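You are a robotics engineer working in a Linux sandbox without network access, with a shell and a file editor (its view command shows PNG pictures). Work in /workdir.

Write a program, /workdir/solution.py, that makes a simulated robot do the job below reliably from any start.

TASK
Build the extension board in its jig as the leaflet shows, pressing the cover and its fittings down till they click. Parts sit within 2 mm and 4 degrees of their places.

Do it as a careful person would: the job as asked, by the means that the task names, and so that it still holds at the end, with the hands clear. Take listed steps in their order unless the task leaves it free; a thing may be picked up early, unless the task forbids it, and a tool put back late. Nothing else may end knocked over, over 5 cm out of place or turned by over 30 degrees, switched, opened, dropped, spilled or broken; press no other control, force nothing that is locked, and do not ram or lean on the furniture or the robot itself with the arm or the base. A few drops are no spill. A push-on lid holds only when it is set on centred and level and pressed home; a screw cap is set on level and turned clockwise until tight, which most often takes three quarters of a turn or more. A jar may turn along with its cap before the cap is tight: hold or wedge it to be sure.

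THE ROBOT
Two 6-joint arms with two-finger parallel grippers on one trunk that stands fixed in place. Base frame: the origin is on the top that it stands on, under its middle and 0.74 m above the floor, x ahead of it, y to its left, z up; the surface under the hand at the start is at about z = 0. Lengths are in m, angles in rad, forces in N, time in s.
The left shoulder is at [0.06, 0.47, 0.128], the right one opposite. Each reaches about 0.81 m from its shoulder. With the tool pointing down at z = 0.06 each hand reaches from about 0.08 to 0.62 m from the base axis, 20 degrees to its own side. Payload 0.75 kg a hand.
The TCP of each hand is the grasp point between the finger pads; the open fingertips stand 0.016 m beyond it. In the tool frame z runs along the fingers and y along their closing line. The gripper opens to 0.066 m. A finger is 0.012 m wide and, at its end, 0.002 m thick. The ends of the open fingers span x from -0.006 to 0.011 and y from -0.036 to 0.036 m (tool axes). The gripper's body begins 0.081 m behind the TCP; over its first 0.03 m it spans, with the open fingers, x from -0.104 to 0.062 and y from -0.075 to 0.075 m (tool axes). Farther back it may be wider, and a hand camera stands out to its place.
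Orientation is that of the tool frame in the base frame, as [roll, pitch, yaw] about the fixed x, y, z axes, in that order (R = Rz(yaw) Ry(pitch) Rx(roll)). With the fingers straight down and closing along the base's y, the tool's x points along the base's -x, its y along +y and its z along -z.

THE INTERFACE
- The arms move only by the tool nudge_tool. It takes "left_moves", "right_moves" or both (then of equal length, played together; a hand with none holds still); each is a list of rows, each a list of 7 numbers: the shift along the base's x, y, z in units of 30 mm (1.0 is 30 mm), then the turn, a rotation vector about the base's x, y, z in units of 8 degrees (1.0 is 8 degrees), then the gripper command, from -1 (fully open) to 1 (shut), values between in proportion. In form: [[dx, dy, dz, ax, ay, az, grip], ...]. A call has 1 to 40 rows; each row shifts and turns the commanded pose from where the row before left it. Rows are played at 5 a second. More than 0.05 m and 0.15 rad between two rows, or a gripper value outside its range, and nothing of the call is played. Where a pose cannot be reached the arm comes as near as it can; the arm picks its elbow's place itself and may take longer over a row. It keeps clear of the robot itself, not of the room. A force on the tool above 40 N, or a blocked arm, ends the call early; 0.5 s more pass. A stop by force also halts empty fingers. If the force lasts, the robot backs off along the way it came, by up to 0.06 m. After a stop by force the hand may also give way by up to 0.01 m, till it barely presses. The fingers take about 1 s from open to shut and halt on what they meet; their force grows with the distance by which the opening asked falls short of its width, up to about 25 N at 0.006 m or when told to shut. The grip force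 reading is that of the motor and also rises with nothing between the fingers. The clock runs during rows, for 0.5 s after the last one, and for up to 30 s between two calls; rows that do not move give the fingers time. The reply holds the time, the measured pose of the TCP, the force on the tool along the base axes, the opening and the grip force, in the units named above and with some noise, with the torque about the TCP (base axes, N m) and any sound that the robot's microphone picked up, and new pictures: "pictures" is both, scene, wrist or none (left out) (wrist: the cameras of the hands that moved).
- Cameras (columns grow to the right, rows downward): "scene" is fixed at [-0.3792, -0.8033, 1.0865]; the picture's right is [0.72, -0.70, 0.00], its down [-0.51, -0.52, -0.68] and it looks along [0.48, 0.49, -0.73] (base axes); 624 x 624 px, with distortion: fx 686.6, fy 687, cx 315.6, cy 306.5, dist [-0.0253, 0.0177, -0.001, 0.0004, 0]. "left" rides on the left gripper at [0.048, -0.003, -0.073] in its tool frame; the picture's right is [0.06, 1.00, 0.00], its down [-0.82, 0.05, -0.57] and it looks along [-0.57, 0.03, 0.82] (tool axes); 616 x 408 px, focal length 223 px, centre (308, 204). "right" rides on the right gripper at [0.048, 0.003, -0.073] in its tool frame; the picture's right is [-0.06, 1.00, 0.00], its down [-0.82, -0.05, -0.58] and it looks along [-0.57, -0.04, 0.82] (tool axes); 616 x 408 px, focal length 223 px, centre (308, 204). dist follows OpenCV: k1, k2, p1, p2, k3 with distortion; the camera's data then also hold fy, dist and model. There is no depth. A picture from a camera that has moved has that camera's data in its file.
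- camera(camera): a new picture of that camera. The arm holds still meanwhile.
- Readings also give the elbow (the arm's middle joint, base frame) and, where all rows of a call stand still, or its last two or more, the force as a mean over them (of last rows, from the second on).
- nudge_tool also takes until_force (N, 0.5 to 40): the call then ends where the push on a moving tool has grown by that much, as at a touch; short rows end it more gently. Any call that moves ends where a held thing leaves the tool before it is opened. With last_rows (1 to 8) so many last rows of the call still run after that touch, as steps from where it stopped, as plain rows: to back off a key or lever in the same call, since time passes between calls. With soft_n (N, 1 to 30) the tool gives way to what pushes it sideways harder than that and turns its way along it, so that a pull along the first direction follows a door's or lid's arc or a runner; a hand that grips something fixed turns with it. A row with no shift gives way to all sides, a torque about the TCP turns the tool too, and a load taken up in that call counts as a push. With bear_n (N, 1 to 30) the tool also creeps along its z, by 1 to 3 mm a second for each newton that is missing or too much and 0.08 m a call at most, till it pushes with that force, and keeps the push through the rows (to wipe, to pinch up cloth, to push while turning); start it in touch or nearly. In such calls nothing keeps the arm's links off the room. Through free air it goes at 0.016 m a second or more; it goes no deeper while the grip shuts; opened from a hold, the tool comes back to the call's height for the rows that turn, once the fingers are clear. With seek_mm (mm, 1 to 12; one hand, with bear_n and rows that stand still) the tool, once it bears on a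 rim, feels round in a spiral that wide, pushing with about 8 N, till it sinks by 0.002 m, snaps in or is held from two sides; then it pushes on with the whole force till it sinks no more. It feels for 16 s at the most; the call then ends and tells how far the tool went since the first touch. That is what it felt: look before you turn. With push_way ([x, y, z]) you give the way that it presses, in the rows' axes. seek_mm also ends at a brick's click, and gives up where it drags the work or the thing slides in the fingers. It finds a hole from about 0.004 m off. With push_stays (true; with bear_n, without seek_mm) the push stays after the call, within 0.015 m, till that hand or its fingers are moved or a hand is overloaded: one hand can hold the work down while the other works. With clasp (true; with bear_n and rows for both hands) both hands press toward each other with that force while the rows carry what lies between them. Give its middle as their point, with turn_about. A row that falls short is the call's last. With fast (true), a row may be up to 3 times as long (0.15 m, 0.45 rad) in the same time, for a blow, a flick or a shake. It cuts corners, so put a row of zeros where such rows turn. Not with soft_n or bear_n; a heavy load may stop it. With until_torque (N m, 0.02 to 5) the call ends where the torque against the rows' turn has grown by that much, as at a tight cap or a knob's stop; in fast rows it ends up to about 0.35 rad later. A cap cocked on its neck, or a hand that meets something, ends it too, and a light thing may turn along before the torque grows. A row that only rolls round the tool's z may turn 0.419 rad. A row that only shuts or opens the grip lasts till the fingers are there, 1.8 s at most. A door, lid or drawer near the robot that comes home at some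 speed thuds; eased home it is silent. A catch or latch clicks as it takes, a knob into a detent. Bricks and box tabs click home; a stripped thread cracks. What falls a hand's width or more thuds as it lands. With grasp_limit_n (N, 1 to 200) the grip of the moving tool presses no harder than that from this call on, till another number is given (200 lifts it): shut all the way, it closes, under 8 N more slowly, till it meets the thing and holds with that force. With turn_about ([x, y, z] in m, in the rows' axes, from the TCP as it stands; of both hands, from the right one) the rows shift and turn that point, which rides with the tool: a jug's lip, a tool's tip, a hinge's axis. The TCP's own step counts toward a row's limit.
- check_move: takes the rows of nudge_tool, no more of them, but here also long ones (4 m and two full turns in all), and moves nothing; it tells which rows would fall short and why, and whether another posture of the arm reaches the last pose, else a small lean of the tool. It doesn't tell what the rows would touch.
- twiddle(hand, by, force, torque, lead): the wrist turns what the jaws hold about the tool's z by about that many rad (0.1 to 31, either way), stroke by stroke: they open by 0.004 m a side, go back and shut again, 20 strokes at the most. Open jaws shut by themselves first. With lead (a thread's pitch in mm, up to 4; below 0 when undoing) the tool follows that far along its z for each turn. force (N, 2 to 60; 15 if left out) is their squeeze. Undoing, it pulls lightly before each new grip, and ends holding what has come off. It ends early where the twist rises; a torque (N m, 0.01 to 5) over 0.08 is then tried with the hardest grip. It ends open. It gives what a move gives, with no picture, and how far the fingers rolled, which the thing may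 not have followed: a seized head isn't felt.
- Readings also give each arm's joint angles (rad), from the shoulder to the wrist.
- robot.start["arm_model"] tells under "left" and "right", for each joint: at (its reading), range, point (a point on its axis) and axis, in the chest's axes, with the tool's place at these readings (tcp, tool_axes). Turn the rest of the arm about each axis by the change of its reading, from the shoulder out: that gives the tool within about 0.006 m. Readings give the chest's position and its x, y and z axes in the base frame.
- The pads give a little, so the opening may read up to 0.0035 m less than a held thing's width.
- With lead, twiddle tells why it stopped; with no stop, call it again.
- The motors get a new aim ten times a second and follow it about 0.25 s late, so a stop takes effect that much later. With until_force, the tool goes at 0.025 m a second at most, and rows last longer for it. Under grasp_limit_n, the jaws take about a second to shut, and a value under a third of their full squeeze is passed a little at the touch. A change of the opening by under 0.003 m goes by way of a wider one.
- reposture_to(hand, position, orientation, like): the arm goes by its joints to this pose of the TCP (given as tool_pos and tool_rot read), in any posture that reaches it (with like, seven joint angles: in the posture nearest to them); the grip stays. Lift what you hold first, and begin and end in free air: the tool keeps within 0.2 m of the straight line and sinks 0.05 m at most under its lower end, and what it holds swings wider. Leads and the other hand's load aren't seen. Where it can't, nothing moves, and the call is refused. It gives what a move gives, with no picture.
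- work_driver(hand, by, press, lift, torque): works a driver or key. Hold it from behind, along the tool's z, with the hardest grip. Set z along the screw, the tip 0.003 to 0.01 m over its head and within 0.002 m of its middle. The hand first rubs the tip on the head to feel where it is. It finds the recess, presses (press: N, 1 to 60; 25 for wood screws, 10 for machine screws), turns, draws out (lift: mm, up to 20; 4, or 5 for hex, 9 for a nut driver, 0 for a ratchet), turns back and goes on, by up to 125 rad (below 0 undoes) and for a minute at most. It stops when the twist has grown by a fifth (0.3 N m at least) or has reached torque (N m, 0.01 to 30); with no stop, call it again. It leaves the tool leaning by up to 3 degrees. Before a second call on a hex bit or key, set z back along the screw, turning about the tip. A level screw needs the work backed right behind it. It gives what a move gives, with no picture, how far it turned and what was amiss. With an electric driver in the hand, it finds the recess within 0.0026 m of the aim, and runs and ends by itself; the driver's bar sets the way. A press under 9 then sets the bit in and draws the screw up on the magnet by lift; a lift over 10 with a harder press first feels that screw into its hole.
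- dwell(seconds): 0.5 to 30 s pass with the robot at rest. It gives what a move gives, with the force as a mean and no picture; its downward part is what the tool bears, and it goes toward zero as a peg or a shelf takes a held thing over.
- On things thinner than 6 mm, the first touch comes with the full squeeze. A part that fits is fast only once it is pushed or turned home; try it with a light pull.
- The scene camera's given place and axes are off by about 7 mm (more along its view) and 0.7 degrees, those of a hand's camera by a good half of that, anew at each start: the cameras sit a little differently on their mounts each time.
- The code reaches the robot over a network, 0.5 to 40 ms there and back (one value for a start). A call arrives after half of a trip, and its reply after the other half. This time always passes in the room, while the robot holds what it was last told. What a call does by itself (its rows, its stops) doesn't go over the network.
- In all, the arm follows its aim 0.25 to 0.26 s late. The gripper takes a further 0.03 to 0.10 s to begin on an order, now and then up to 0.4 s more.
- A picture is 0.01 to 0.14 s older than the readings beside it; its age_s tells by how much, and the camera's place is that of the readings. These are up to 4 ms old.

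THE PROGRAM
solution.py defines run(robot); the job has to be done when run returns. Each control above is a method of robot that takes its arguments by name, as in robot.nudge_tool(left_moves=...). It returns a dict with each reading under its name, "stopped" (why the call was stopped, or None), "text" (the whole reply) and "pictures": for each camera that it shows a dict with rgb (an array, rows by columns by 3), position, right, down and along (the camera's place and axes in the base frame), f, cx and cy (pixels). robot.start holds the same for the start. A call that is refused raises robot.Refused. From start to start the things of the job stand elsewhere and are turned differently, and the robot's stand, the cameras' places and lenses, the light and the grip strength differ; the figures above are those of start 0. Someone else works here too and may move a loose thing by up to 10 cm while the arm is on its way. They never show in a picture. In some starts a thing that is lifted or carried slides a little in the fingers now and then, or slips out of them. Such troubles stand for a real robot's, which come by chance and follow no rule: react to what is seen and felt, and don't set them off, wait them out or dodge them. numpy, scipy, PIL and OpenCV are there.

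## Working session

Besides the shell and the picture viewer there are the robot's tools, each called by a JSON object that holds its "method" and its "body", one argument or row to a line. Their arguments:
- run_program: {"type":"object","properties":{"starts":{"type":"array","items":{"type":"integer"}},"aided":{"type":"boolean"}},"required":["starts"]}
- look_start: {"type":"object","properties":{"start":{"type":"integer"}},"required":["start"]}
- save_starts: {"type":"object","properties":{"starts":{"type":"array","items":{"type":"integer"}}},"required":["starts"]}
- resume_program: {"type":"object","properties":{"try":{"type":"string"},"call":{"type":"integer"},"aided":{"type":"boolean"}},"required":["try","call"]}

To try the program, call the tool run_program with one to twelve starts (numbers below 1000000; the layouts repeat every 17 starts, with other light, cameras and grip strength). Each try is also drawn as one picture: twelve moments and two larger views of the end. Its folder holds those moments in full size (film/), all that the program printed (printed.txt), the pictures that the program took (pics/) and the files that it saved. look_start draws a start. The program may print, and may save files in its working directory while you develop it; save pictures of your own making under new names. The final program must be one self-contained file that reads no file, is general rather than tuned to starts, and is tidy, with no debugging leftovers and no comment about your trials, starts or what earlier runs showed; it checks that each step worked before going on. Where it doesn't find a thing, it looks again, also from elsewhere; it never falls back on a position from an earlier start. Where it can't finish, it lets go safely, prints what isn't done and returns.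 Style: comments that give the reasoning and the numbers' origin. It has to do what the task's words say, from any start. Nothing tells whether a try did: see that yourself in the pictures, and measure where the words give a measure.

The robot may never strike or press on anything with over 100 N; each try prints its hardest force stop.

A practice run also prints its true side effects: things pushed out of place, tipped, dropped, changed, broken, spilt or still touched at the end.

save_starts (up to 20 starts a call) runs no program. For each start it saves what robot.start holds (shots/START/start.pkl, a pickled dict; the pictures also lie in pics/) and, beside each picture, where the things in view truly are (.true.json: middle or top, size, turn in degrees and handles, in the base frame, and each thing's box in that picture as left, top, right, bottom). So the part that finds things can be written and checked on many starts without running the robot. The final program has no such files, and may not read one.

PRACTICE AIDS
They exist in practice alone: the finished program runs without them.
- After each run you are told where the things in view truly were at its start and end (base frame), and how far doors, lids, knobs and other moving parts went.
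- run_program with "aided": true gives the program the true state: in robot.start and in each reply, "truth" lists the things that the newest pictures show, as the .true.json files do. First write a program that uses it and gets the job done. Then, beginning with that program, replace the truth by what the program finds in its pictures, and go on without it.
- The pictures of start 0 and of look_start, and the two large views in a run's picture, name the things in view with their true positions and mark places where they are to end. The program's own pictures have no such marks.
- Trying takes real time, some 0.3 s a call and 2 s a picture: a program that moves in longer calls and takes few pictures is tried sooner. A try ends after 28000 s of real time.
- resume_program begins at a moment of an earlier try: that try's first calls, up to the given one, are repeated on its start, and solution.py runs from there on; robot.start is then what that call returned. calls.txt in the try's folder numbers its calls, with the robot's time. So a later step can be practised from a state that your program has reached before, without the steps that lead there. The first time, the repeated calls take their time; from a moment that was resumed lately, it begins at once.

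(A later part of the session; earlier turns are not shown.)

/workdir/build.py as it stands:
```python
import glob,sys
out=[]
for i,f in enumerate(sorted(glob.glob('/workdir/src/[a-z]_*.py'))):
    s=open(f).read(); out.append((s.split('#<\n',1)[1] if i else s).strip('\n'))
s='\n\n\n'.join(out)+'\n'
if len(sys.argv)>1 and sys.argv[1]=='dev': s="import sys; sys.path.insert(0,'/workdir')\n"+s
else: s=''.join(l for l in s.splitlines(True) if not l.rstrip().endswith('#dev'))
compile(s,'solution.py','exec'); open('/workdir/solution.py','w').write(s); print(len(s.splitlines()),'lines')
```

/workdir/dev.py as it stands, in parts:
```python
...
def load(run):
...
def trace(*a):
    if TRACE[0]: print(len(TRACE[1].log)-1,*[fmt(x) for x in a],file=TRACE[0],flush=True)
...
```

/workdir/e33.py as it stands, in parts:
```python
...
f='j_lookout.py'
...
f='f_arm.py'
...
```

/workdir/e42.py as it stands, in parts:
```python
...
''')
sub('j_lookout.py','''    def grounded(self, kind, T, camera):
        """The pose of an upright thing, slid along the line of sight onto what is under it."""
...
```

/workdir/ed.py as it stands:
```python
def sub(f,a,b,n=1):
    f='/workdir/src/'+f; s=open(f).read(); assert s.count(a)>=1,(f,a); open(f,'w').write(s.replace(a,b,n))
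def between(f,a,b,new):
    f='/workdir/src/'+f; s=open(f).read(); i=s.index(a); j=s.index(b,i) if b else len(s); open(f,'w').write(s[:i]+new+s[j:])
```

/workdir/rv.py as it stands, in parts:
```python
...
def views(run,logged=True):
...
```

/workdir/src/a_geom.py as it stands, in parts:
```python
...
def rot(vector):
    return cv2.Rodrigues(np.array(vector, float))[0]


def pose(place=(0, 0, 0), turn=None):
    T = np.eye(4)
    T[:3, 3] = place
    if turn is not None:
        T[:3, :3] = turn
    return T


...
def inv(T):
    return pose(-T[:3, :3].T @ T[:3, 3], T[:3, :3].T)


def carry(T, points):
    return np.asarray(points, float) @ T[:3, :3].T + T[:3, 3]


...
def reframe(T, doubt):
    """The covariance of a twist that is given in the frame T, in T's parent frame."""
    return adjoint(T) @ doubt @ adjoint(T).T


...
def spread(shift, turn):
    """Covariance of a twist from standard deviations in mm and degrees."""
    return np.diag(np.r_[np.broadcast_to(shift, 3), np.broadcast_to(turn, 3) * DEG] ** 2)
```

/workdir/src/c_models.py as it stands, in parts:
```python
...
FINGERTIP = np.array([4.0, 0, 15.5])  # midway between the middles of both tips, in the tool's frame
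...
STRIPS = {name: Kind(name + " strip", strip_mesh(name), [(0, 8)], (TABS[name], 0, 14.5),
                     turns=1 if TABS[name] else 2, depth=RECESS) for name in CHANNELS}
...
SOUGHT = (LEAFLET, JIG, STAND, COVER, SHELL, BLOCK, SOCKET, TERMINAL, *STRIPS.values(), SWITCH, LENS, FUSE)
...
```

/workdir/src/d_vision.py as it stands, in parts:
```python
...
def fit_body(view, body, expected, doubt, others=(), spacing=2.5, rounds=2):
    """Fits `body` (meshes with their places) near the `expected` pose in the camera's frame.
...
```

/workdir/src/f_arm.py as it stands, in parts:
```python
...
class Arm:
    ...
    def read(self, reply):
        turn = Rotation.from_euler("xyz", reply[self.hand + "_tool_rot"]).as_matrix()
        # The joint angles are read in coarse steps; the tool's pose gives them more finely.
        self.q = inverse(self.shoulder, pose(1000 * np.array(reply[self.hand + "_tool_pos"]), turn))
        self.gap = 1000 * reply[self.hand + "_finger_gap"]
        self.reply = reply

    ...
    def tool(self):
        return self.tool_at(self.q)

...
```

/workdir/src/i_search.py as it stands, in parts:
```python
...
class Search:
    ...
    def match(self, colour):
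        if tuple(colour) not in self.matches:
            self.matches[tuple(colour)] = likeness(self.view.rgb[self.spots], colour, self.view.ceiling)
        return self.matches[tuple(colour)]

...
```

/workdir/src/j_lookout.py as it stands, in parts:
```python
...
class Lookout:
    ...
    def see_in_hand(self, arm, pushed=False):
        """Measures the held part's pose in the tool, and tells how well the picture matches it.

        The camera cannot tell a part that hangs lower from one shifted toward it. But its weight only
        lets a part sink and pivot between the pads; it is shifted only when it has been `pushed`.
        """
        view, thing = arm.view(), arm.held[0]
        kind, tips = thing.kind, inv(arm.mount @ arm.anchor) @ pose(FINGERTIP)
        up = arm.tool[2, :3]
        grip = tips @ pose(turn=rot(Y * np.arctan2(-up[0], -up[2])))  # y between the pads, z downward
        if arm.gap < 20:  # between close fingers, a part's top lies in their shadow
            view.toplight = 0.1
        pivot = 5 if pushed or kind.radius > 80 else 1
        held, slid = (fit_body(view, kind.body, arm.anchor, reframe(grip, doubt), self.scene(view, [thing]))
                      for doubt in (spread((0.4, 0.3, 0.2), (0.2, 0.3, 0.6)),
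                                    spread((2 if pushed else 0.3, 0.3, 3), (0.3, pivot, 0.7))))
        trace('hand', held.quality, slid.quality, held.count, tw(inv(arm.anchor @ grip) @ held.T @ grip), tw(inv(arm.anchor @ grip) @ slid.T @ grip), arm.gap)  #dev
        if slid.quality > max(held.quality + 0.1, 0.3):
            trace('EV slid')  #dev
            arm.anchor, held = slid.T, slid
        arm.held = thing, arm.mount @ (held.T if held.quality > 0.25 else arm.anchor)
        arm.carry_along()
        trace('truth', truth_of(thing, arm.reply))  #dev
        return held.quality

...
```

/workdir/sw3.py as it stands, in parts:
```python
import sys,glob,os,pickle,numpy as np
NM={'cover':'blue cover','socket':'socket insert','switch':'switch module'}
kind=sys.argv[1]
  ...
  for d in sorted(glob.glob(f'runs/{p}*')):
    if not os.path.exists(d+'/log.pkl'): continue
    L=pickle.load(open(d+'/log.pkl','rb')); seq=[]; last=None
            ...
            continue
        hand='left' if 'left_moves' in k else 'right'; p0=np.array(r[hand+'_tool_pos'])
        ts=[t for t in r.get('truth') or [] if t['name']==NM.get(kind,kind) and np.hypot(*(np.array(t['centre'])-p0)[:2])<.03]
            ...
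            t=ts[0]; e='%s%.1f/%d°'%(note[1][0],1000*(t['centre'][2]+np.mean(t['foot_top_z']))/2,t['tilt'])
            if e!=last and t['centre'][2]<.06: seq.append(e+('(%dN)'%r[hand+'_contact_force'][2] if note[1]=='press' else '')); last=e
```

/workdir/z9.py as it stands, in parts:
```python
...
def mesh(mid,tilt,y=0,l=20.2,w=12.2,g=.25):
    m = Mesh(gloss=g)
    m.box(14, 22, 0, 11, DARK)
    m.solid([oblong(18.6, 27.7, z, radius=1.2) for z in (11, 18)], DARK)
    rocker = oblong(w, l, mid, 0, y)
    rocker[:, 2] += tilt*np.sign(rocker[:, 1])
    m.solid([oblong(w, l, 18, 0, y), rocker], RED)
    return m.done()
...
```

```bash
cd /workdir && cat > hs.py <<'EOF'
import sys,glob,re,numpy as np
rows=[]
for p in sys.argv[1:]:
  for d in sorted(glob.glob(f'runs/{p}*/trace.txt')):
    kind=None; L=open(d).read().splitlines(); first=None
    for j,l in enumerate(L):
        m=re.match(r'\d+ == (\D+) ',l)
        if m: kind=m[1]
        if ' grasp ' in l: first=None
        if re.match(r'\d+ hand ',l) and 'strip' in kind:
            v=[float(x) for x in re.findall(r'-?\d+\.?\d*',l)]
            sl='EV slid' in L[j+1]; t=L[j+1+sl]
            tv=[float(x) for x in re.findall(r'-?\d+\.?\d*',t)][1:]
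            if len(tv)<6: continue
            rows.append((d.split('/')[1],int(v[0]),kind,v[1],v[2],v[10:16],sl,tv))
for k in('red strip','green strip','black strip'):
    r=[x for x in rows if x[2]==k and x[7][4]<=1.5 and x[7][5]<1.5 and not x[6]]
    print(k,len(r),'gain pct',np.percentile([x[4]-x[3] for x in r],[50,90,99,100]).round(2),'pivot',np.percentile([x[5][4] for x in r],[1,10,50,90,99]).round(1),'z',np.percentile([x[5][2] for x in r],[1,10,50,90,99]).round(1))
for x in rows:
    if x[6] or x[7][4]>=3: print(x[0],x[1],x[2][:3],x[3],x[4],'x,z,piv',x[5][0],x[5][2],x[5][4],'SLID' if x[6] else '    ','dz',x[7][2],'tilt true/bel',x[7][4],x[7][5])
EOF
python hs.py 03 041 043 050 | cut -c1-150
```

```text
red strip 187 gain pct [0.02 0.07 0.1  0.1 ] pivot [-10.1  -7.9  -0.6   0.6   3.2] z [-2.6 -0.5  0.7  5.8  7.3]
green strip 214 gain pct [0.01 0.03 0.07 0.09] pivot [-7.2 -5.7 -0.6  0.2  2.7] z [-1.2 -0.4  0.5  7.1 10.1]
black strip 201 gain pct [0.   0.03 0.06 0.08] pivot [-8.9 -1.3 -0.2  1.4  5.4] z [-2.2 -1.   0.1  3.8  8.8]
030_start48 91 bla 0.38 0.51 x,z,piv -0.5 1.3 -4.6 SLID dz 1.5 tilt true/bel 4.0 4.7
030_start48 92 bla 0.32 0.42 x,z,piv -0.1 -0.2 -6.5      dz -4.8 tilt true/bel 7.0 0.2
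030_start48 93 bla 0.4 0.5 x,z,piv -0.1 -0.4 -6.5 SLID dz -0.2 tilt true/bel 7.0 6.5
030_start55 68 red 0.28 0.31 x,z,piv 0.1 4.2 -4.3      dz -3.5 tilt true/bel 4.0 0.3
030_start55 69 red 0.26 0.34 x,z,piv 0.1 -5.1 -6.2      dz -10.4 tilt true/bel 12.0 0.3
030_start55 70 red 0.23 0.33 x,z,piv 1.1 1.5 -13.1 SLID dz 4.7 tilt true/bel 9.0 13.1
030_start56 59 red 0.34 0.45 x,z,piv -0.6 7.0 -8.5 SLID dz 6.9 tilt true/bel 10.0 8.6
030_start58 54 red 0.35 0.46 x,z,piv 0.1 3.7 -8.1 SLID dz 7.2 tilt true/bel 4.0 8.4
030_start58 55 red 0.42 0.42 x,z,piv 0.3 0.6 -5.0      dz 6.4 tilt true/bel 4.0 0.7
030_start58 100 bla 0.37 0.38 x,z,piv -0.0 1.9 5.3      dz -2.8 tilt true/bel 3.0 0.2
030_start58 101 bla 0.39 0.41 x,z,piv 0.4 1.1 2.3      dz -1.8 tilt true/bel 3.0 0.2
030_start60 87 gre 0.33 0.43 x,z,piv -0.3 0.3 -8.8 SLID dz 0.4 tilt true/bel 9.0 8.5
030_start60 88 gre 0.24 0.33 x,z,piv -0.5 2.6 -13.7      dz -1.7 tilt true/bel 25.0 0.9
030_start60 89 gre 0.26 0.29 x,z,piv 0.0 1.9 -4.4      dz -2.0 tilt true/bel 16.0 0.7
031_start65 109 bla 0.35 0.46 x,z,piv -0.2 0.2 -5.5 SLID dz 0.5 tilt true/bel 5.0 5.5
031_start65 110 bla 0.26 0.36 x,z,piv -0.1 -0.7 -6.6      dz -4.2 tilt true/bel 6.0 0.3
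031_start65 111 bla 0.35 0.41 x,z,piv -0.0 -1.0 -6.0      dz -4.3 tilt true/bel 6.0 0.2
031_start66 84 red 0.36 0.46 x,z,piv 0.1 5.4 -6.9 SLID dz 10.8 tilt true/bel 1.0 7.3
031_start66 85 red 0.43 0.42 x,z,piv -0.3 0.2 0.4      dz 10.7 tilt true/bel 7.0 0.1
031_start66 105 gre 0.32 0.41 x,z,piv -0.1 4.4 -8.7      dz -0.3 tilt true/bel 5.0 0.4
031_start66 106 gre 0.31 0.37 x,z,piv 0.0 8.7 -5.3      dz 0.2 tilt true/bel 11.0 0.2
031_start66 107 gre 0.32 0.35 x,z,piv -0.2 -0.0 -5.8      dz 0.3 tilt true/bel 10.0 0.2
031_start66 144 bla 0.32 0.36 x,z,piv -0.2 -0.9 -1.7      dz -1.2 tilt true/bel 90.0 85.4
031_start66 145 bla 0.43 0.43 x,z,piv -0.5 0.4 -2.3      dz -1.0 tilt true/bel 5.0 0.4
031_start68 90 gre 0.25 0.29 x,z,piv 0.4 -1.2 -5.8      dz 0.7 tilt true/bel 56.0 59.5
031_start68 91 gre 0.2 0.27 x,z,piv 0.9 -0.1 -4.8      dz -0.5 tilt true/bel 4.0 0.4
031_start69 106 bla 0.41 0.39 x,z,piv 0.1 4.7 -1.6      dz -1.3 tilt true/bel 3.0 0.8
033_start72 55 red 0.33 0.39 x,z,piv 0.9 5.7 -9.8      dz -3.9 tilt true/bel 5.0 0.5
033_start72 56 red 0.29 0.36 x,z,piv 1.1 8.7 -11.4      dz -10.5 tilt true/bel 12.0 0.4
033_start72 57 red 0.33 0.42 x,z,piv 0.1 -0.2 -6.6      dz -4.6 tilt true/bel 7.0 0.3
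033_start73 52 red 0.23 0.31 x,z,piv -0.6 7.4 -7.1      dz 6.1 tilt true/bel 9.0 0.7
033_start73 53 red 0.21 0.25 x,z,piv -0.1 2.4 -3.7      dz 8.6 tilt true/bel 11.0 0.3
033_start73 54 red 0.19 0.21 x,z,piv -0.3 2.0 -4.9      dz 8.0 tilt true/bel 11.0 0.4
033_start76 52 red 0.39 0.51 x,z,piv 0.1 4.1 -6.0 SLID dz 9.1 tilt true/bel 0.0 5.8
033_start76 53 red 0.47 0.47 x,z,piv 0.6 3.4 -5.3      dz 9.3 tilt true/bel 6.0 0.8
033_start77 81 gre 0.37 0.43 x,z,piv -0.1 7.0 -8.1      dz -0.1 tilt true/bel 8.0 0.5
033_start77 82 gre 0.37 0.41 x,z,piv 0.0 2.7 7.2      dz -0.1 tilt true/bel 22.0 1.1
033_start77 83 gre 0.35 0.41 x,z,piv 0.2 6.2 -6.5      dz -0.6 tilt true/bel 15.0 0.8
033_start78 48 red 0.41 0.45 x,z,piv 0.8 4.4 -10.2      dz -2.8 tilt true/bel 4.0 1.8
034_start75 58 red 0.37 0.48 x,z,piv 0.2 5.0 -6.2 SLID dz 8.9 tilt true/bel 0.0 6.3
034_start75 59 red 0.45 0.43 x,z,piv 0.1 1.7 -2.2      dz 9.5 tilt true/bel 6.0 0.4
034_start77 77 gre 0.37 0.44 x,z,piv -0.1 6.3 -11.2      dz -0.3 tilt true/bel 8.0 0.4
034_start77 78 gre 0.3 0.32 x,z,piv -0.1 2.3 6.0      dz -1.7 tilt true/bel 20.0 1.1
034_start77 79 gre 0.25 0.28 x,z,piv 0.0 1.1 3.2      dz -1.1 tilt true/bel 12.0 0.2
034_start80 85 bla 0.4 0.45 x,z,piv -0.2 0.6 3.3      dz -2.6 tilt true/bel 3.0 0.2
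034_start80 86 bla 0.46 0.51 x,z,piv -0.1 0.3 3.0      dz -2.5 tilt true/bel 3.0 0.5
035_start109 96 gre 0.3 0.28 x,z,piv 0.0 4.1 -2.5      dz -1.9 tilt true/bel 3.0 2.7
035_start109 135 bla 0.28 0.34 x,z,piv -0.0 1.5 4.0      dz -4.2 tilt true/bel 4.0 0.3
035_start109 136 bla 0.27 0.3 x,z,piv 0.0 1.8 3.8      dz -4.9 tilt true/bel 4.0 0.3
035_start75 58 red 0.39 0.51 x,z,piv 0.8 6.2 -8.9 SLID dz 12.2 tilt true/bel 0.0 9.2
035_start75 59 red 0.44 0.45 x,z,piv -0.2 0.5 -2.1      dz 13.0 tilt true/bel 9.0 0.5
036_start110 50 red 0.32 0.43 x,z,piv -0.2 0.4 -7.7 SLID dz 6.0 tilt true/bel 1.0 7.8
036_start110 51 red 0.42 0.43 x,z,piv -0.1 2.3 -2.4      dz 5.7 tilt true/bel 7.0 0.7
036_start110 52 red 0.49 0.47 x,z,piv 0.2 -0.6 0.4      dz 6.3 tilt true/bel 7.0 0.1
036_start111 70 gre 0.25 0.31 x,z,piv 0.2 8.3 -6.1      dz 0.3 tilt true/bel 9.0 0.5
036_start111 71 gre 0.21 0.23 x,z,piv 0.1 5.8 -7.7      dz -1.1 tilt true/bel 21.0 1.4
036_start111 72 gre 0.24 0.26 x,z,piv 0.2 1.8 3.3      dz -1.3 tilt true/bel 13.0 0.2
036_start116 100 bla 0.34 0.5 x,z,piv -0.4 0.6 -4.3 SLID dz 0.5 tilt true/bel 4.0 4.3
036_start116 101 bla 0.32 0.4 x,z,piv -0.2 -0.4 -6.5      dz -5.3 tilt true/bel 7.0 0.3
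036_start116 102 bla 0.34 0.39 x,z,piv 0.2 -0.0 5.3      dz -4.9 tilt true/bel 6.0 0.5
036_start117 84 gre 0.35 0.47 x,z,piv -0.4 0.4 -7.4 SLID dz 0.6 tilt true/bel 7.0 7.4
036_start117 85 gre 0.3 0.39 x,z,piv -0.2 9.4 -7.6      dz 0.4 tilt true/bel 9.0 0.1
036_start117 86 gre 0.34 0.35 x,z,piv -0.0 1.3 -0.8      dz 0.5 tilt true/bel 9.0 0.1
038_start126 45 red 0.33 0.44 x,z,piv 0.1 5.2 -6.4 SLID dz 10.1 tilt true/bel 0.0 6.4
038_start126 46 red 0.46 0.45 x,z,piv -0.2 0.6 -0.2      dz 10.8 tilt true/bel 7.0 0.2
038_start75 55 red 0.32 0.42 x,z,piv 0.7 6.1 -8.8 SLID dz 12.6 tilt true/bel 0.0 8.9
038_start75 56 red 0.43 0.44 x,z,piv 0.0 -0.4 -1.4      dz 12.5 tilt true/bel 9.0 0.8
038_start75 153 gre 0.13 0.14 x,z,piv 0.2 0.4 0.5      dz 0.7 tilt true/bel 92.0 91.5
038_start75 154 gre 0.18 0.23 x,z,piv -0.7 0.7 -17.3      dz 0.9 tilt true/bel 90.0 90.3
038_start75 178 gre 0.24 0.27 x,z,piv -0.4 -0.8 -1.9      dz 0.3 tilt true/bel 80.0 79.3
038_start75 179 gre 0.23 0.28 x,z,piv -0.1 -1.1 -0.8      dz -0.0 tilt true/bel 91.0 89.9
038_start75 195 gre 0.25 0.25 x,z,piv -0.6 -0.3 -5.6      dz -0.2 tilt true/bel 81.0 77.4
038_start75 196 gre 0.23 0.24 x,z,piv -0.6 -0.1 -6.7      dz 0.2 tilt true/bel 93.0 89.9
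038_start75 228 gre 0.3 0.31 x,z,piv 0.3 -0.4 -1.5      dz 0.2 tilt true/bel 81.0 79.3
041_start122 98 bla 0.29 0.37 x,z,piv 0.3 2.4 -8.0      dz -4.2 tilt true/bel 4.0 0.4
041_start122 99 bla 0.33 0.38 x,z,piv 0.0 -0.1 -4.2      dz -4.3 tilt true/bel 4.0 0.3
041_start123 54 red 0.3 0.43 x,z,piv 0.3 8.9 -6.4 SLID dz 9.9 tilt true/bel 5.0 6.0
041_start123 55 red 0.28 0.39 x,z,piv 1.3 3.6 -14.0 SLID dz 10.0 tilt true/bel 15.0 14.5
041_start123 86 red 0.37 0.44 x,z,piv 0.2 1.9 1.8      dz -0.8 tilt true/bel 3.0 5.4
041_start123 87 red 0.3 0.43 x,z,piv 0.0 6.1 -3.1 SLID dz 7.5 tilt true/bel 2.0 3.0
041_start123 88 red 0.46 0.44 x,z,piv -0.1 1.6 -1.3      dz 7.9 tilt true/bel 5.0 0.0
041_start123 133 bla 0.43 0.46 x,z,piv -0.4 1.0 0.9      dz -2.2 tilt true/bel 3.0 0.3
041_start123 134 bla 0.45 0.49 x,z,piv -0.1 0.6 -0.7      dz -2.2 tilt true/bel 3.0 0.4
041_start124 41 red 0.32 0.48 x,z,piv -0.6 9.9 -6.0 SLID dz 11.4 tilt true/bel 9.0 5.4
041_start124 42 red 0.29 0.35 x,z,piv -0.0 2.9 -1.5      dz 16.7 tilt true/bel 8.0 0.3
041_start124 43 red 0.44 0.44 x,z,piv -0.1 -0.3 -3.2      dz 15.4 tilt true/bel 8.0 0.2
041_start127 49 red 0.38 0.49 x,z,piv -0.1 3.8 -5.3 SLID dz 7.7 tilt true/bel 1.0 5.2
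041_start127 50 red 0.42 0.48 x,z,piv 0.3 5.5 -5.8      dz 7.4 tilt true/bel 5.0 1.0
041_start127 51 red 0.43 0.48 x,z,piv -0.0 -4.9 2.1      dz 7.7 tilt true/bel 5.0 0.4
041_start128 88 gre 0.25 0.38 x,z,piv -0.7 0.5 -8.3 SLID dz 0.6 tilt true/bel 9.0 8.2
041_start128 89 gre 0.2 0.27 x,z,piv -0.3 0.3 -8.2      dz -1.1 tilt true/bel 26.0 1.2
041_start128 90 gre 0.23 0.24 x,z,piv 0.0 0.7 -1.5      dz -2.2 tilt true/bel 12.0 0.1
041_start160 51 red 0.36 0.46 x,z,piv 0.0 5.4 -6.5 SLID dz 10.4 tilt true/bel 1.0 6.5
041_start160 52 red 0.47 0.46 x,z,piv -0.1 0.8 -0.7      dz 10.8 tilt true/bel 6.0 0.0
041_start160 94 gre 0.46 0.46 x,z,piv -0.1 -0.0 -0.0      dz 0.1 tilt true/bel 4.0 3.3
050_start127 60 red 0.32 0.45 x,z,piv 0.8 6.8 -9.4 SLID dz 14.5 tilt true/bel 0.0 9.7
050_start127 75 red 0.43 0.48 x,z,piv -2.4 -0.6 -10.4      dz 5.0 tilt true/bel 4.0 0.5
050_start127 89 red 0.38 0.55 x,z,piv -1.8 -8.3 0.0 SLID dz 0.0 tilt true/bel 1.0 1.3
```

```bash
cd /workdir && cat > hr.py <<'EOF'
"""hr.py OUT PREFIX...: replay of the in-hand pictures of strips, with several priors"""
import sys,glob,os; from rp import *
TN={k.name:dev.NAMES.get(k.name,k.name) for k in SOUGHT}
VAR=[(3,5),(1,5),(.5,5),(.5,8)]
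out=[]
def go(run):
    L=dev.load(run); anchor=None; skip=False
    for v in views(run):
        if not v.note or 'strip' not in v.note[0] or v.note[1] not in('lift','carry','near'): 
            if v.note and v.note[1]=='insert': skip=True
            continue
        j=['left','right'].index(v.arm.hand); held=v.note[3][j][2]; arm=v.arm; kind=NAMES[v.note[0]]
        if held is None or held is False: continue
        if v.note[1]=='lift': anchor=inv(arm.mount)@held; n=0; dz0=None; tilt0=(arm.tool@held)[2,2]
        n+=1
        if anchor is None or n>3 or tilt0<.99: continue
        ts=[t for t in v.reply.get('truth') or [] if t['name']==TN[kind.name]]
        if not ts: continue
        scene=[(NAMES[nm].mesh,inv(v.camera)@T) for nm,T,seat in v.note[2] if nm!=kind.name]
        tips=inv(arm.mount@anchor)@pose(FINGERTIP); up=arm.tool[2,:3]; grip=tips@pose(turn=rot(Y*np.arctan2(-up[0],-up[2])))
        v.toplight=.1
        fits=[fit_body(v,kind.body,anchor,reframe(grip,d),scene) for d in [spread((.4,.3,.2),(.2,.3,.6))]+[spread((.3,.3,z),(.3,p,.7)) for z,p in VAR]]
        c=(kind.mesh.low+kind.mesh.high)/2
        out.append((run,v.i,kind.name,n,ts[0]['tilt'],[(f.quality,np.degrees(np.arccos(min((v.camera@f.T)[2,2],1))),1000*ts[0]['centre'][2]-carry(v.camera@f.T,c)[2]) for f in fits]))
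for p in sys.argv[2:]:
    for d in sorted(glob.glob(f'runs/{p}*')):
        if os.path.exists(d+'/log.pkl'): go(os.path.basename(d))
pickle.dump(out,open(sys.argv[1],'wb'))
EOF
cat > hr2.py <<'EOF'
import pickle,numpy as np
R=pickle.load(open('rr0.pkl','rb'))+pickle.load(open('rr1.pkl','rb')); print(len(R))
for j in range(1,len(R[0][5])):
  for gain in (.1,.07,.05,.03):
    e=[]
    for r in R:
        h,s=r[5][0],r[5][j]; f=s if s[0]>max(h[0]+gain,.3) else h
        e.append((abs(f[1]-r[4]),abs(f[2]),abs(h[1]-r[4]),abs(h[2]),f is s))
    e=np.array(e,float)
    print(j,gain,'taken',int(e[:,4].sum()),'tilt>3:',(e[:,0]>3).sum(),'dz>4:',(e[:,1]>4).sum(),'| worse',((e[:,0]>e[:,2]+2)|(e[:,1]>e[:,3]+3)).sum(),'better',((e[:,0]<e[:,2]-2)&(e[:,1]<e[:,3]+2)).sum())
print('never: tilt>3',(e[:,2]>3).sum(),'dz>4',(e[:,3]>4).sum())
EOF
export OMP_NUM_THREADS=1; (timeout 570 python hr.py rr0.pkl 041 050 033 034 035 > o0 2>&1 & timeout 570 python hr.py rr1.pkl 036 038 030 031 > o1 2>&1; wait); tail -3 o0 o1; python hr2.py
```

```text
684
1 0.1 taken 28 tilt>3: 46 dz>4: 41 | worse 18 better 9
1 0.07 taken 67 tilt>3: 66 dz>4: 69 | worse 48 better 14
1 0.05 taken 102 tilt>3: 85 dz>4: 92 | worse 76 better 18
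1 0.03 taken 166 tilt>3: 110 dz>4: 123 | worse 115 better 21
2 0.1 taken 15 tilt>3: 39 dz>4: 26 | worse 3 better 10
2 0.07 taken 29 tilt>3: 42 dz>4: 30 | worse 11 better 14
2 0.05 taken 47 tilt>3: 40 dz>4: 31 | worse 15 better 19
2 0.03 taken 106 tilt>3: 49 dz>4: 38 | worse 27 better 21
3 0.1 taken 16 tilt>3: 38 dz>4: 22 | worse 3 better 11
3 0.07 taken 27 tilt>3: 39 dz>4: 26 | worse 6 better 14
3 0.05 taken 40 tilt>3: 40 dz>4: 25 | worse 9 better 19
3 0.03 taken 79 tilt>3: 50 dz>4: 29 | worse 23 better 21
4 0.1 taken 18 tilt>3: 37 dz>4: 24 | worse 3 better 14
4 0.07 taken 26 tilt>3: 37 dz>4: 26 | worse 6 better 17
4 0.05 taken 38 tilt>3: 41 dz>4: 26 | worse 12 better 19
4 0.03 taken 71 tilt>3: 48 dz>4: 30 | worse 23 better 23
never: tilt>3 44 dz>4 28tail: option used in invalid context -- 3
```

```bash
cd /workdir && python - <<'EOF'
from ed import *
sub('j_lookout.py','''        pivot = 5 if pushed or kind.radius > 80 else 1
''','''        sink, pivot = 3, 5 if pushed or kind.radius > 80 else 1
        if kind in STRIPS.values() and not pushed:  # too light to sink, and a sunk, pivoted one looks level
            sink, pivot = 0.5, 8
''',1)
sub('j_lookout.py',"spread((2 if pushed else 0.3, 0.3, 3), (0.3, pivot, 0.7))","spread((2 if pushed else 0.3, 0.3, sink), (0.3, pivot, 0.7))",1)
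EOF
sed -e "s/and 'strip' in kind/and 'strip' not in kind/" -e "/^for k in/,+2d" -e "s/if x\[6\] or x\[7\]\[4\]>=3/if x[6] or (abs(x[7][4]-x[7][5])>=4 or abs(x[7][2])>3)/" hs.py > hs2.py; python hs2.py 034 035 036 038 041 043 050 | cut -c1-130
```

```text
034_start76 325 swi 0.71 0.88 x,z,piv 0.2 3.2 -1.0 SLID dz 1.7 tilt true/bel 173.0 172.7
034_start77 328 pil 0.48 0.67 x,z,piv 0.8 -1.5 1.2 SLID dz -1.4 tilt true/bel 1.0 1.1
034_start77 410 pil 0.32 0.44 x,z,piv 0.7 -1.3 -0.2 SLID dz -1.2 tilt true/bel 0.0 0.3
034_start78 322 swi 0.42 0.64 x,z,piv -1.0 3.6 0.4 SLID dz 0.3 tilt true/bel 1.0 0.1
034_start78 366 pil 0.6 0.7 x,z,piv 0.4 -1.2 -1.9 SLID dz -1.4 tilt true/bel 0.0 2.0
034_start80 25 she 0.14 0.65 x,z,piv -0.1 7.6 0.0 SLID dz 0.8 tilt true/bel 0.0 0.6
035_start58 25 she 0.39 0.53 x,z,piv -0.0 4.3 -0.2 SLID dz 0.5 tilt true/bel 0.0 0.1
035_start58 172 soc 0.3 0.68 x,z,piv -0.2 4.6 -0.5 SLID dz 0.4 tilt true/bel 1.0 0.4
036_start118 171 soc 0.26 0.73 x,z,piv 0.4 5.1 -1.1 SLID dz -0.3 tilt true/bel 2.0 1.1
036_start118 259 soc 0.3 0.59 x,z,piv 0.0 4.7 -0.5 SLID dz 0.5 tilt true/bel 1.0 0.5
038_start119 31 she 0.39 0.57 x,z,piv -0.1 6.0 -1.0 SLID dz 0.4 tilt true/bel 0.0 0.9
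038_start119 32 she 0.25 0.51 x,z,piv -0.6 4.5 -0.1 SLID dz 1.0 tilt true/bel 0.0 0.1
038_start119 237 soc 0.23 0.68 x,z,piv -0.2 4.9 -1.1 SLID dz -0.5 tilt true/bel 2.0 1.2
038_start119 316 pil 0.55 0.66 x,z,piv -0.2 0.7 -2.1 SLID dz 0.9 tilt true/bel 0.0 2.3
038_start126 104 ter 0.31 0.43 x,z,piv -0.1 2.9 -2.4 SLID dz -0.5 tilt true/bel 1.0 2.3
038_start143 237 soc 0.34 0.64 x,z,piv 0.1 4.3 -1.5 SLID dz -0.8 tilt true/bel 2.0 2.2
038_start153 102 ter 0.39 0.49 x,z,piv -0.4 1.1 -3.2 SLID dz 0.4 tilt true/bel 0.0 3.4
038_start153 250 swi 0.41 0.52 x,z,piv 0.0 2.8 -0.1 SLID dz 0.6 tilt true/bel 1.0 0.1
041_start122 126 ter 0.41 0.48 x,z,piv -0.1 2.7 -1.4      dz -3.4 tilt true/bel 0.0 0.7
041_start122 212 soc 0.24 0.66 x,z,piv -0.0 4.7 -0.7 SLID dz 0.3 tilt true/bel 2.0 2.1
041_start122 247 soc 0.37 0.68 x,z,piv -0.6 3.8 -1.4 SLID dz -0.3 tilt true/bel 1.0 1.0
041_start123 32 she 0.15 0.59 x,z,piv -0.1 5.8 -0.0 SLID dz -0.9 tilt true/bel 0.0 0.1
041_start128 155 cov 0.13 0.29 x,z,piv 0.1 5.3 0.3      dz -5.4 tilt true/bel 1.0 0.5
041_start128 156 cov 0.13 0.32 x,z,piv 0.3 5.4 0.2 SLID dz 0.3 tilt true/bel 1.0 0.6
041_start128 311 pil 0.55 0.69 x,z,piv 0.2 -2.3 0.0 SLID dz -1.5 tilt true/bel 0.0 0.1
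```

```bash
cd /workdir && python - <<'EOF'
import pickle,numpy as np
R=pickle.load(open('rr0.pkl','rb'))+pickle.load(open('rr1.pkl','rb'))
print([(r[0],r[1],r[2][:3],r[4],round(r[5][0][2],1)) for r in R if r[5][0][2]<-2.5 and r[4]<=2])
print(np.percentile([r[5][0][2] for r in R if r[2]=='green strip'],[0,1,50,99,100]).round(1))
EOF
```

```text
[('041_start123', 56, 'red', 1, np.float64(-16.7)), ('033_start72', 78, 'gre', 1, np.float64(-3.0)), ('035_start109', 119, 'bla', 0, np.float64(-82.5))]
[-3.  -2.2  0.1  1.6  1.7]
```

```bash
cd /workdir && python - <<'EOF'
from ed import *
sub('j_lookout.py',"  # too light to sink, and a sunk, pivoted one looks level","  # it swings on its tab; sinking too, it would look level",1)
import pickle,numpy as np
L=pickle.load(open('runs/050_start122/log.pkl','rb'))
for i in range(153,170):
    n,k,r,note=L[i]; hand='left' if 'left_moves' in k else 'right'
    t=[t for t in r.get('truth') or [] if t['name']=='blue cover']
    print(i,note[1],hand,r[hand+'_tool_pos'],r[hand+'_contact_force'],r[hand+'_finger_gap'],t and (t[0]['centre'],t[0]['yaw'],t[0]['tilt']))
EOF
awk '$1>=153 && $1<=170' runs/050_start122/trace.txt | grep "cover\|home\|grasp" | cut -c1-170
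```

```text
153 descend right [0.4096, -0.0169, 0.0439] [3.2, 2.7, 3.4] 0.066 ([0.411, -0.019, 0.014], 96.0, 0)
154 descend right [0.4108, -0.0146, 0.0458] [1.7, 2.2, 2.9] 0.066 ([0.411, -0.019, 0.014], 96.0, 0)
155 descend right [0.4084, -0.0169, 0.0384] [3.4, 3.4, 0.8] 0.066 ([0.411, -0.019, 0.014], 96.0, 0)
156 descend right [0.4092, -0.0169, 0.0382] [7.4, 7.6, 0.7] 0.066 ([0.411, -0.019, 0.014], 96.0, 0)
157 descend right [0.4085, -0.0159, 0.039] [8.3, 10.0, 1.2] 0.066 ([0.411, -0.019, 0.014], 96.0, 0)
158 descend right [0.4088, -0.0156, 0.0431] [6.1, 7.4, 0.3] 0.066 ([0.411, -0.019, 0.014], 96.0, 0)
159 descend right [0.4089, -0.0151, 0.0377] [7.3, 6.7, 0.3] 0.066 ([0.411, -0.019, 0.014], 96.0, 0)
160 descend right [0.409, -0.0143, 0.0346] [4.5, 5.3, 1.1] 0.066 ([0.411, -0.019, 0.014], 96.0, 0)
161 descend right [0.4082, -0.0141, 0.0314] [4.3, 5.8, 1.0] 0.066 ([0.411, -0.019, 0.014], 96.0, 0)
162 descend right [0.408, -0.0147, 0.0285] [3.5, 4.3, 0.8] 0.066 ([0.411, -0.019, 0.014], 96.0, 0)
163 descend right [0.4083, -0.014, 0.028] [0.9, 0.4, 2.5] 0.066 ([0.411, -0.019, 0.014], 96.0, 0)
164 recover right [0.4088, -0.0112, 0.0791] [0.5, -0.7, -5.3] 0.066 ([0.411, -0.019, 0.014], 96.0, 0)
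165 recover right [0.4089, -0.0111, 0.0795] [0.6, 0.2, -3.5] 0.066 ([0.411, -0.019, 0.014], 96.0, 0)
166 verify right [0.2549, 0.0082, 0.0757] [3.0, 10.1, -2.6] 0.066 ([0.411, -0.019, 0.014], 96.0, 0)
167 verify right [0.2726, 0.0074, 0.0736] [-1.7, -9.1, 0.1] 0.066 ([0.411, -0.019, 0.014], 96.0, 0)
168 verify right [0.2889, 0.006, 0.0746] [-3.0, -9.7, 0.9] 0.066 ([0.411, -0.019, 0.014], 96.0, 0)
169 verify right [0.2957, 0.103, 0.0731] [0.1, 2.4, 3.4] 0.066 ([0.411, -0.019, 0.014], 96.0, 0)
153 home [-0.1 1.5 1.1] 0.25
154 home [-1.3 -0.8 -0.8] 0.23
155 home [1.2 1.6 6.5] 0.43
156 home [0.4 1.6 6.7] 0.31
157 home [1.0 0.5 6.0] 0.24
158 home [0.7 0.3 1.8] 0.24
163 EV setback cover descend the fingers do not get down beside the cover
163 == cover 453.00
165 fit cover 0 0.82 0.56 846 70.21 [409.9 -23.9 0.0]
169 plan cover right 0.46 66 [410.5 -23.1 0.0] [-4.0 0.0 -26.5 0.0 0.0 0.0] [300.7 22.3 21.6]
170 fit cover 0 0.89 0.60 755 78.87 [409.2 -21.7 0.0]
170 plan cover right -0.55 66 [409.7 -23.1 0.0] [-4.0 0.0 -26.5 0.0 0.0 0.0] [300.2 22.2 22.0]
```

```bash
cd /workdir && python build.py dev && rm -rf old/src12 && cp -r src old/src12
```

```text
2367 lines
```

{"method": "run_program", "body": {
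  "starts": [127,160,126,128,116,124],
  "aided": true
}}

```text
start 127: the program ran to its end; ended at 962 s after 407 calls; force stops 0; side effects: none; picture: runs/051_start127/film.png
truly, at the start (base frame, m): white lower shell middle [0.306, 0.23, 0.011], turned 179.0 degrees; red contact strip middle [0.48, -0.431, 0.012], turned 91.0 degrees; green contact strip middle [0.404, -0.262, 0.017], turned -107.0 degrees; black contact strip middle [0.341, -0.243, 0.017], turned -107.0 degrees; terminal block middle [0.217, 0.093, 0.01], turned 30.0 degrees; blue cover middle [0.431, 0.009, 0.014], turned -77.0 degrees; socket insert middle [0.211, -0.203, 0.01], turned -65.0 degrees; socket insert middle [0.519, -0.273, 0.01], turned 114.0 degrees; socket insert middle [0.557, -0.367, 0.01], turned 20.0 degrees; socket insert middle [0.385, -0.408, 0.01], turned 90.0 degrees; switch module middle [0.262, 0.309, 0.011], turned -108.0 degrees; fuse holder middle [0.346, 0.433, 0.011], turned 167.0 degrees; pilot lens middle [0.539, 0.363, 0.01], turned -148.0 degrees; strip stand middle [0.373, -0.252, 0.006], turned -107.0 degrees; leaflet middle [0.622, 0.022, 0.133], turned -90.0 degrees; small parts stand middle [0.405, 0.395, 0.007], turned -90.0 degrees
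truly, at the end (base frame, m): white lower shell middle [0.3, 0.027, 0.021], turned -90.0 degrees; blue cover middle [0.3, 0.025, 0.036], turned -90.0 degrees; socket insert middle [0.3, -0.028, 0.049], turned -90.0 degrees; socket insert middle [0.3, 0.018, 0.049], turned -90.0 degrees; socket insert middle [0.3, 0.064, 0.049], turned -90.0 degrees; socket insert middle [0.3, -0.074, 0.049], turned -89.0 degrees; switch module middle [0.301, 0.104, 0.05], turned -90.0 degrees; fuse holder middle [0.287, 0.134, 0.052], turned -38.0 degrees; pilot lens middle [0.314, 0.134, 0.051], turned 50.0 degrees; small parts stand middle [0.405, 0.395, 0.007], turned -90.0 degrees; strip stand middle [0.372, -0.252, 0.006], turned -107.0 degrees

start 160: the program ran to its end; ended at 864 s after 359 calls; force stops 0; side effects: none; picture: runs/051_start160/film.png
truly, at the start (base frame, m): white lower shell middle [0.207, 0.357, 0.011], turned -86.0 degrees; red contact strip middle [0.23, -0.275, 0.017], turned -90.0 degrees; green contact strip middle [0.336, -0.508, 0.012], turned 171.0 degrees; black contact strip middle [0.115, -0.191, 0.012], turned -162.0 degrees; terminal block middle [0.094, 0.352, 0.01], turned -64.0 degrees; blue cover middle [0.303, 0.077, 0.014], turned -84.0 degrees; socket insert middle [0.528, -0.289, 0.01], turned 16.0 degrees; socket insert middle [0.056, -0.321, 0.01], turned -70.0 degrees; socket insert middle [0.32, -0.111, 0.01], turned 174.0 degrees; socket insert middle [0.268, -0.414, 0.01], turned -95.0 degrees; switch module middle [0.398, 0.431, 0.011], turned 64.0 degrees; fuse holder middle [0.372, 0.257, 0.011], turned 136.0 degrees; pilot lens middle [0.119, 0.173, 0.01], turned 45.0 degrees; leaflet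 middle [0.512, 0.025, 0.133], turned -88.0 degrees; strip stand middle [0.23, -0.275, 0.006], turned -90.0 degrees; small parts stand middle [0.305, 0.395, 0.007], turned -90.0 degrees
truly, at the end (base frame, m): white lower shell middle [0.2, 0.027, 0.021], turned -90.0 degrees; blue cover middle [0.2, 0.025, 0.036], turned -90.0 degrees; socket insert middle [0.201, 0.064, 0.049], turned -90.0 degrees; socket insert middle [0.2, -0.074, 0.049], turned -90.0 degrees; socket insert middle [0.2, -0.028, 0.049], turned -90.0 degrees; socket insert middle [0.2, 0.018, 0.049], turned -90.0 degrees; switch module middle [0.201, 0.104, 0.05], turned -90.0 degrees; fuse holder middle [0.187, 0.134, 0.052], turned -94.0 degrees; pilot lens middle [0.214, 0.134, 0.051], turned -13.0 degrees; small parts stand middle [0.305, 0.395, 0.007], turned -90.0 degrees; strip stand middle [0.229, -0.277, 0.006], turned -90.0 degrees

start 126: the program ran to its end; ended at 890 s after 378 calls; force stops 0; side effects: none; picture: runs/051_start126/film.png
truly, at the start (base frame, m): white lower shell middle [0.207, 0.357, 0.011], turned -86.0 degrees; red contact strip middle [0.23, -0.275, 0.017], turned -90.0 degrees; green contact strip middle [0.336, -0.508, 0.012], turned 171.0 degrees; black contact strip middle [0.115, -0.191, 0.012], turned -162.0 degrees; terminal block middle [0.094, 0.352, 0.01], turned -64.0 degrees; blue cover middle [0.303, 0.077, 0.014], turned -84.0 degrees; socket insert middle [0.528, -0.289, 0.01], turned 16.0 degrees; socket insert middle [0.056, -0.321, 0.01], turned -70.0 degrees; socket insert middle [0.32, -0.111, 0.01], turned 174.0 degrees; socket insert middle [0.268, -0.414, 0.01], turned -95.0 degrees; switch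 module middle [0.398, 0.431, 0.011], turned 64.0 degrees; fuse holder middle [0.372, 0.257, 0.011], turned 136.0 degrees; pilot lens middle [0.119, 0.173, 0.01], turned 45.0 degrees; leaflet middle [0.512, 0.025, 0.133], turned -88.0 degrees; strip stand middle [0.23, -0.275, 0.006], turned -90.0 degrees; small parts stand middle [0.305, 0.395, 0.007], turned -90.0 degrees
truly, at the end (base frame, m): white lower shell middle [0.199, 0.027, 0.021], turned -90.0 degrees; blue cover middle [0.199, 0.026, 0.036], turned -90.0 degrees; socket insert middle [0.199, 0.065, 0.049], turned -90.0 degrees; socket insert middle [0.199, -0.073, 0.049], turned -90.0 degrees; socket insert middle [0.199, -0.027, 0.049], turned -90.0 degrees; socket insert middle [0.199, 0.019, 0.049], turned -90.0 degrees; switch module middle [0.2, 0.105, 0.05], turned -90.0 degrees; fuse holder middle [0.186, 0.135, 0.052], turned -163.0 degrees; pilot lens middle [0.213, 0.135, 0.051], turned -29.0 degrees; small parts stand middle [0.305, 0.395, 0.007], turned -90.0 degrees; strip stand middle [0.23, -0.277, 0.006], turned -90.0 degrees

start 128: the program ran to its end; ended at 985 s after 383 calls; force stops 0; side effects: none; picture: runs/051_start128/film.png
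truly, at the start (base frame, m): white lower shell middle [0.222, 0.357, 0.011], turned 83.0 degrees; red contact strip middle [0.454, -0.388, 0.012], turned -66.0 degrees; green contact strip middle [0.044, -0.313, 0.012], turned -110.0 degrees; black contact strip middle [0.2, -0.279, 0.017], turned -89.0 degrees; terminal block middle [0.112, 0.066, 0.01], turned -21.0 degrees; blue cover middle [0.325, 0.022, 0.014], turned 93.0 degrees; socket insert middle [0.104, -0.024, 0.01], turned 165.0 degrees; socket insert middle [0.42, -0.245, 0.01], turned 159.0 degrees; socket insert middle [0.364, -0.378, 0.01], turned 78.0 degrees; socket insert middle [0.207, -0.445, 0.01], turned 154.0 degrees; switch module middle [0.352, 0.284, 0.011], turned 169.0 degrees; fuse holder middle [0.313, 0.184, 0.011], turned -114.0 degrees; pilot lens middle [0.425, 0.266, 0.01], turned -70.0 degrees; leaflet middle [0.499, 0.025, 0.133], turned -90.0 degrees; strip stand middle [0.233, -0.278, 0.006], turned -89.0 degrees; small parts stand middle [0.305, 0.395, 0.007], turned -90.0 degrees
truly, at the end (base frame, m): white lower shell middle [0.2, 0.027, 0.021], turned -90.0 degrees; blue cover middle [0.2, 0.026, 0.036], turned -90.0 degrees; socket insert middle [0.2, -0.027, 0.049], turned -90.0 degrees; socket insert middle [0.2, 0.019, 0.049], turned -90.0 degrees; socket insert middle [0.2, -0.073, 0.049], turned -90.0 degrees; socket insert middle [0.2, 0.065, 0.049], turned -90.0 degrees; switch module middle [0.2, 0.105, 0.05], turned -90.0 degrees; fuse holder middle [0.186, 0.135, 0.052], turned 94.0 degrees; pilot lens middle [0.213, 0.135, 0.051], turned 71.0 degrees; small parts stand middle [0.305, 0.395, 0.007], turned -90.0 degrees; strip stand middle [0.232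, -0.278, 0.006], turned -89.0 degrees

start 116: the program ran to its end; ended at 920 s after 383 calls; force stops 0; side effects: none; picture: runs/051_start116/film.png
truly, at the start (base frame, m): white lower shell middle [0.231, 0.391, 0.011], turned -77.0 degrees; red contact strip middle [0.423, -0.228, 0.012], turned -91.0 degrees; green contact strip middle [0.519, -0.47, 0.012], turned -102.0 degrees; black contact strip middle [0.166, -0.315, 0.012], turned 73.0 degrees; terminal block middle [0.434, 0.305, 0.01], turned 178.0 degrees; blue cover middle [0.404, 0.024, 0.014], turned -87.0 degrees; socket insert middle [0.226, 0.023, 0.01], turned -173.0 degrees; socket insert middle [0.135, -0.075, 0.01], turned 120.0 degrees; socket insert middle [0.355, -0.484, 0.01], turned -17.0 degrees; socket insert middle [0.607, -0.269, 0.01], turned -31.0 degrees; switch module middle [0.181, 0.131, 0.011], turned -66.0 degrees; fuse holder middle [0.353, 0.482, 0.011], turned -171.0 degrees; pilot lens middle [0.161, 0.216, 0.01], turned -111.0 degrees; strip stand middle [0.33, -0.275, 0.006], turned -90.0 degrees; leaflet middle [0.586, 0.117, 0.133], turned -88.0 degrees; small parts stand middle [0.405, 0.395, 0.007], turned -90.0 degrees
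truly, at the end (base frame, m): white lower shell middle [0.301, 0.027, 0.021], turned -90.0 degrees; blue cover middle [0.301, 0.026, 0.036], turned -90.0 degrees; socket insert middle [0.3, -0.027, 0.049], turned -90.0 degrees; socket insert middle [0.3, -0.073, 0.049], turned -90.0 degrees; socket insert middle [0.3, 0.019, 0.049], turned -90.0 degrees; socket insert middle [0.301, 0.065, 0.049], turned -91.0 degrees; switch module middle [0.301, 0.105, 0.05], turned -90.0 degrees; fuse holder middle [0.287, 0.135, 0.052], turned 150.0 degrees; pilot lens middle [0.314, 0.135, 0.051], turned 26.0 degrees; small parts stand middle [0.405, 0.395, 0.007], turned -90.0 degrees; strip stand middle [0.33, -0.275, 0.006], turned -90.0 degrees

start 124: the program ran to its end; ended at 848 s after 342 calls; force stops 0; side effects: none; picture: runs/051_start124/film.png
truly, at the start (base frame, m): white lower shell middle [0.331, 0.301, 0.011], turned -93.0 degrees; red contact strip middle [0.134, -0.303, 0.012], turned 90.0 degrees; green contact strip middle [0.363, -0.375, 0.017], turned -90.0 degrees; black contact strip middle [0.421, -0.517, 0.012], turned 180.0 degrees; terminal block middle [0.519, 0.222, 0.01], turned -2.0 degrees; blue cover middle [0.429, -0.076, 0.014], turned 86.0 degrees; socket insert middle [0.545, -0.38, 0.01], turned 5.0 degrees; socket insert middle [0.434, -0.278, 0.01], turned -86.0 degrees; socket insert middle [0.451, -0.382, 0.01], turned 62.0 degrees; socket insert middle [0.506, -0.564, 0.01], turned -86.0 degrees; switch module middle [0.199, 0.234, 0.011], turned -130.0 degrees; fuse holder middle [0.207, 0.136, 0.011], turned -52.0 degrees; pilot lens middle [0.524, 0.336, 0.01], turned -61.0 degrees; strip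 stand middle [0.33, -0.375, 0.006], turned -90.0 degrees; leaflet middle [0.601, -0.04, 0.133], turned -87.0 degrees; small parts stand middle [0.405, 0.295, 0.007], turned -90.0 degrees
truly, at the end (base frame, m): white lower shell middle [0.3, -0.074, 0.021], turned -90.0 degrees; blue cover middle [0.3, -0.075, 0.036], turned -90.0 degrees; socket insert middle [0.3, -0.036, 0.049], turned -90.0 degrees; socket insert middle [0.3, -0.174, 0.049], turned -90.0 degrees; socket insert middle [0.3, -0.128, 0.049], turned -90.0 degrees; socket insert middle [0.3, -0.082, 0.049], turned -90.0 degrees; switch module middle [0.3, 0.004, 0.05], turned -90.0 degrees; fuse holder middle [0.286, 0.034, 0.052], turned 163.0 degrees; pilot lens middle [0.313, 0.034, 0.051], turned 142.0 degrees; strip stand middle [0.329, -0.375, 0.006], turned -90.0 degrees; small parts stand middle [0.405, 0.295, 0.007], turned -90.0 degrees
```

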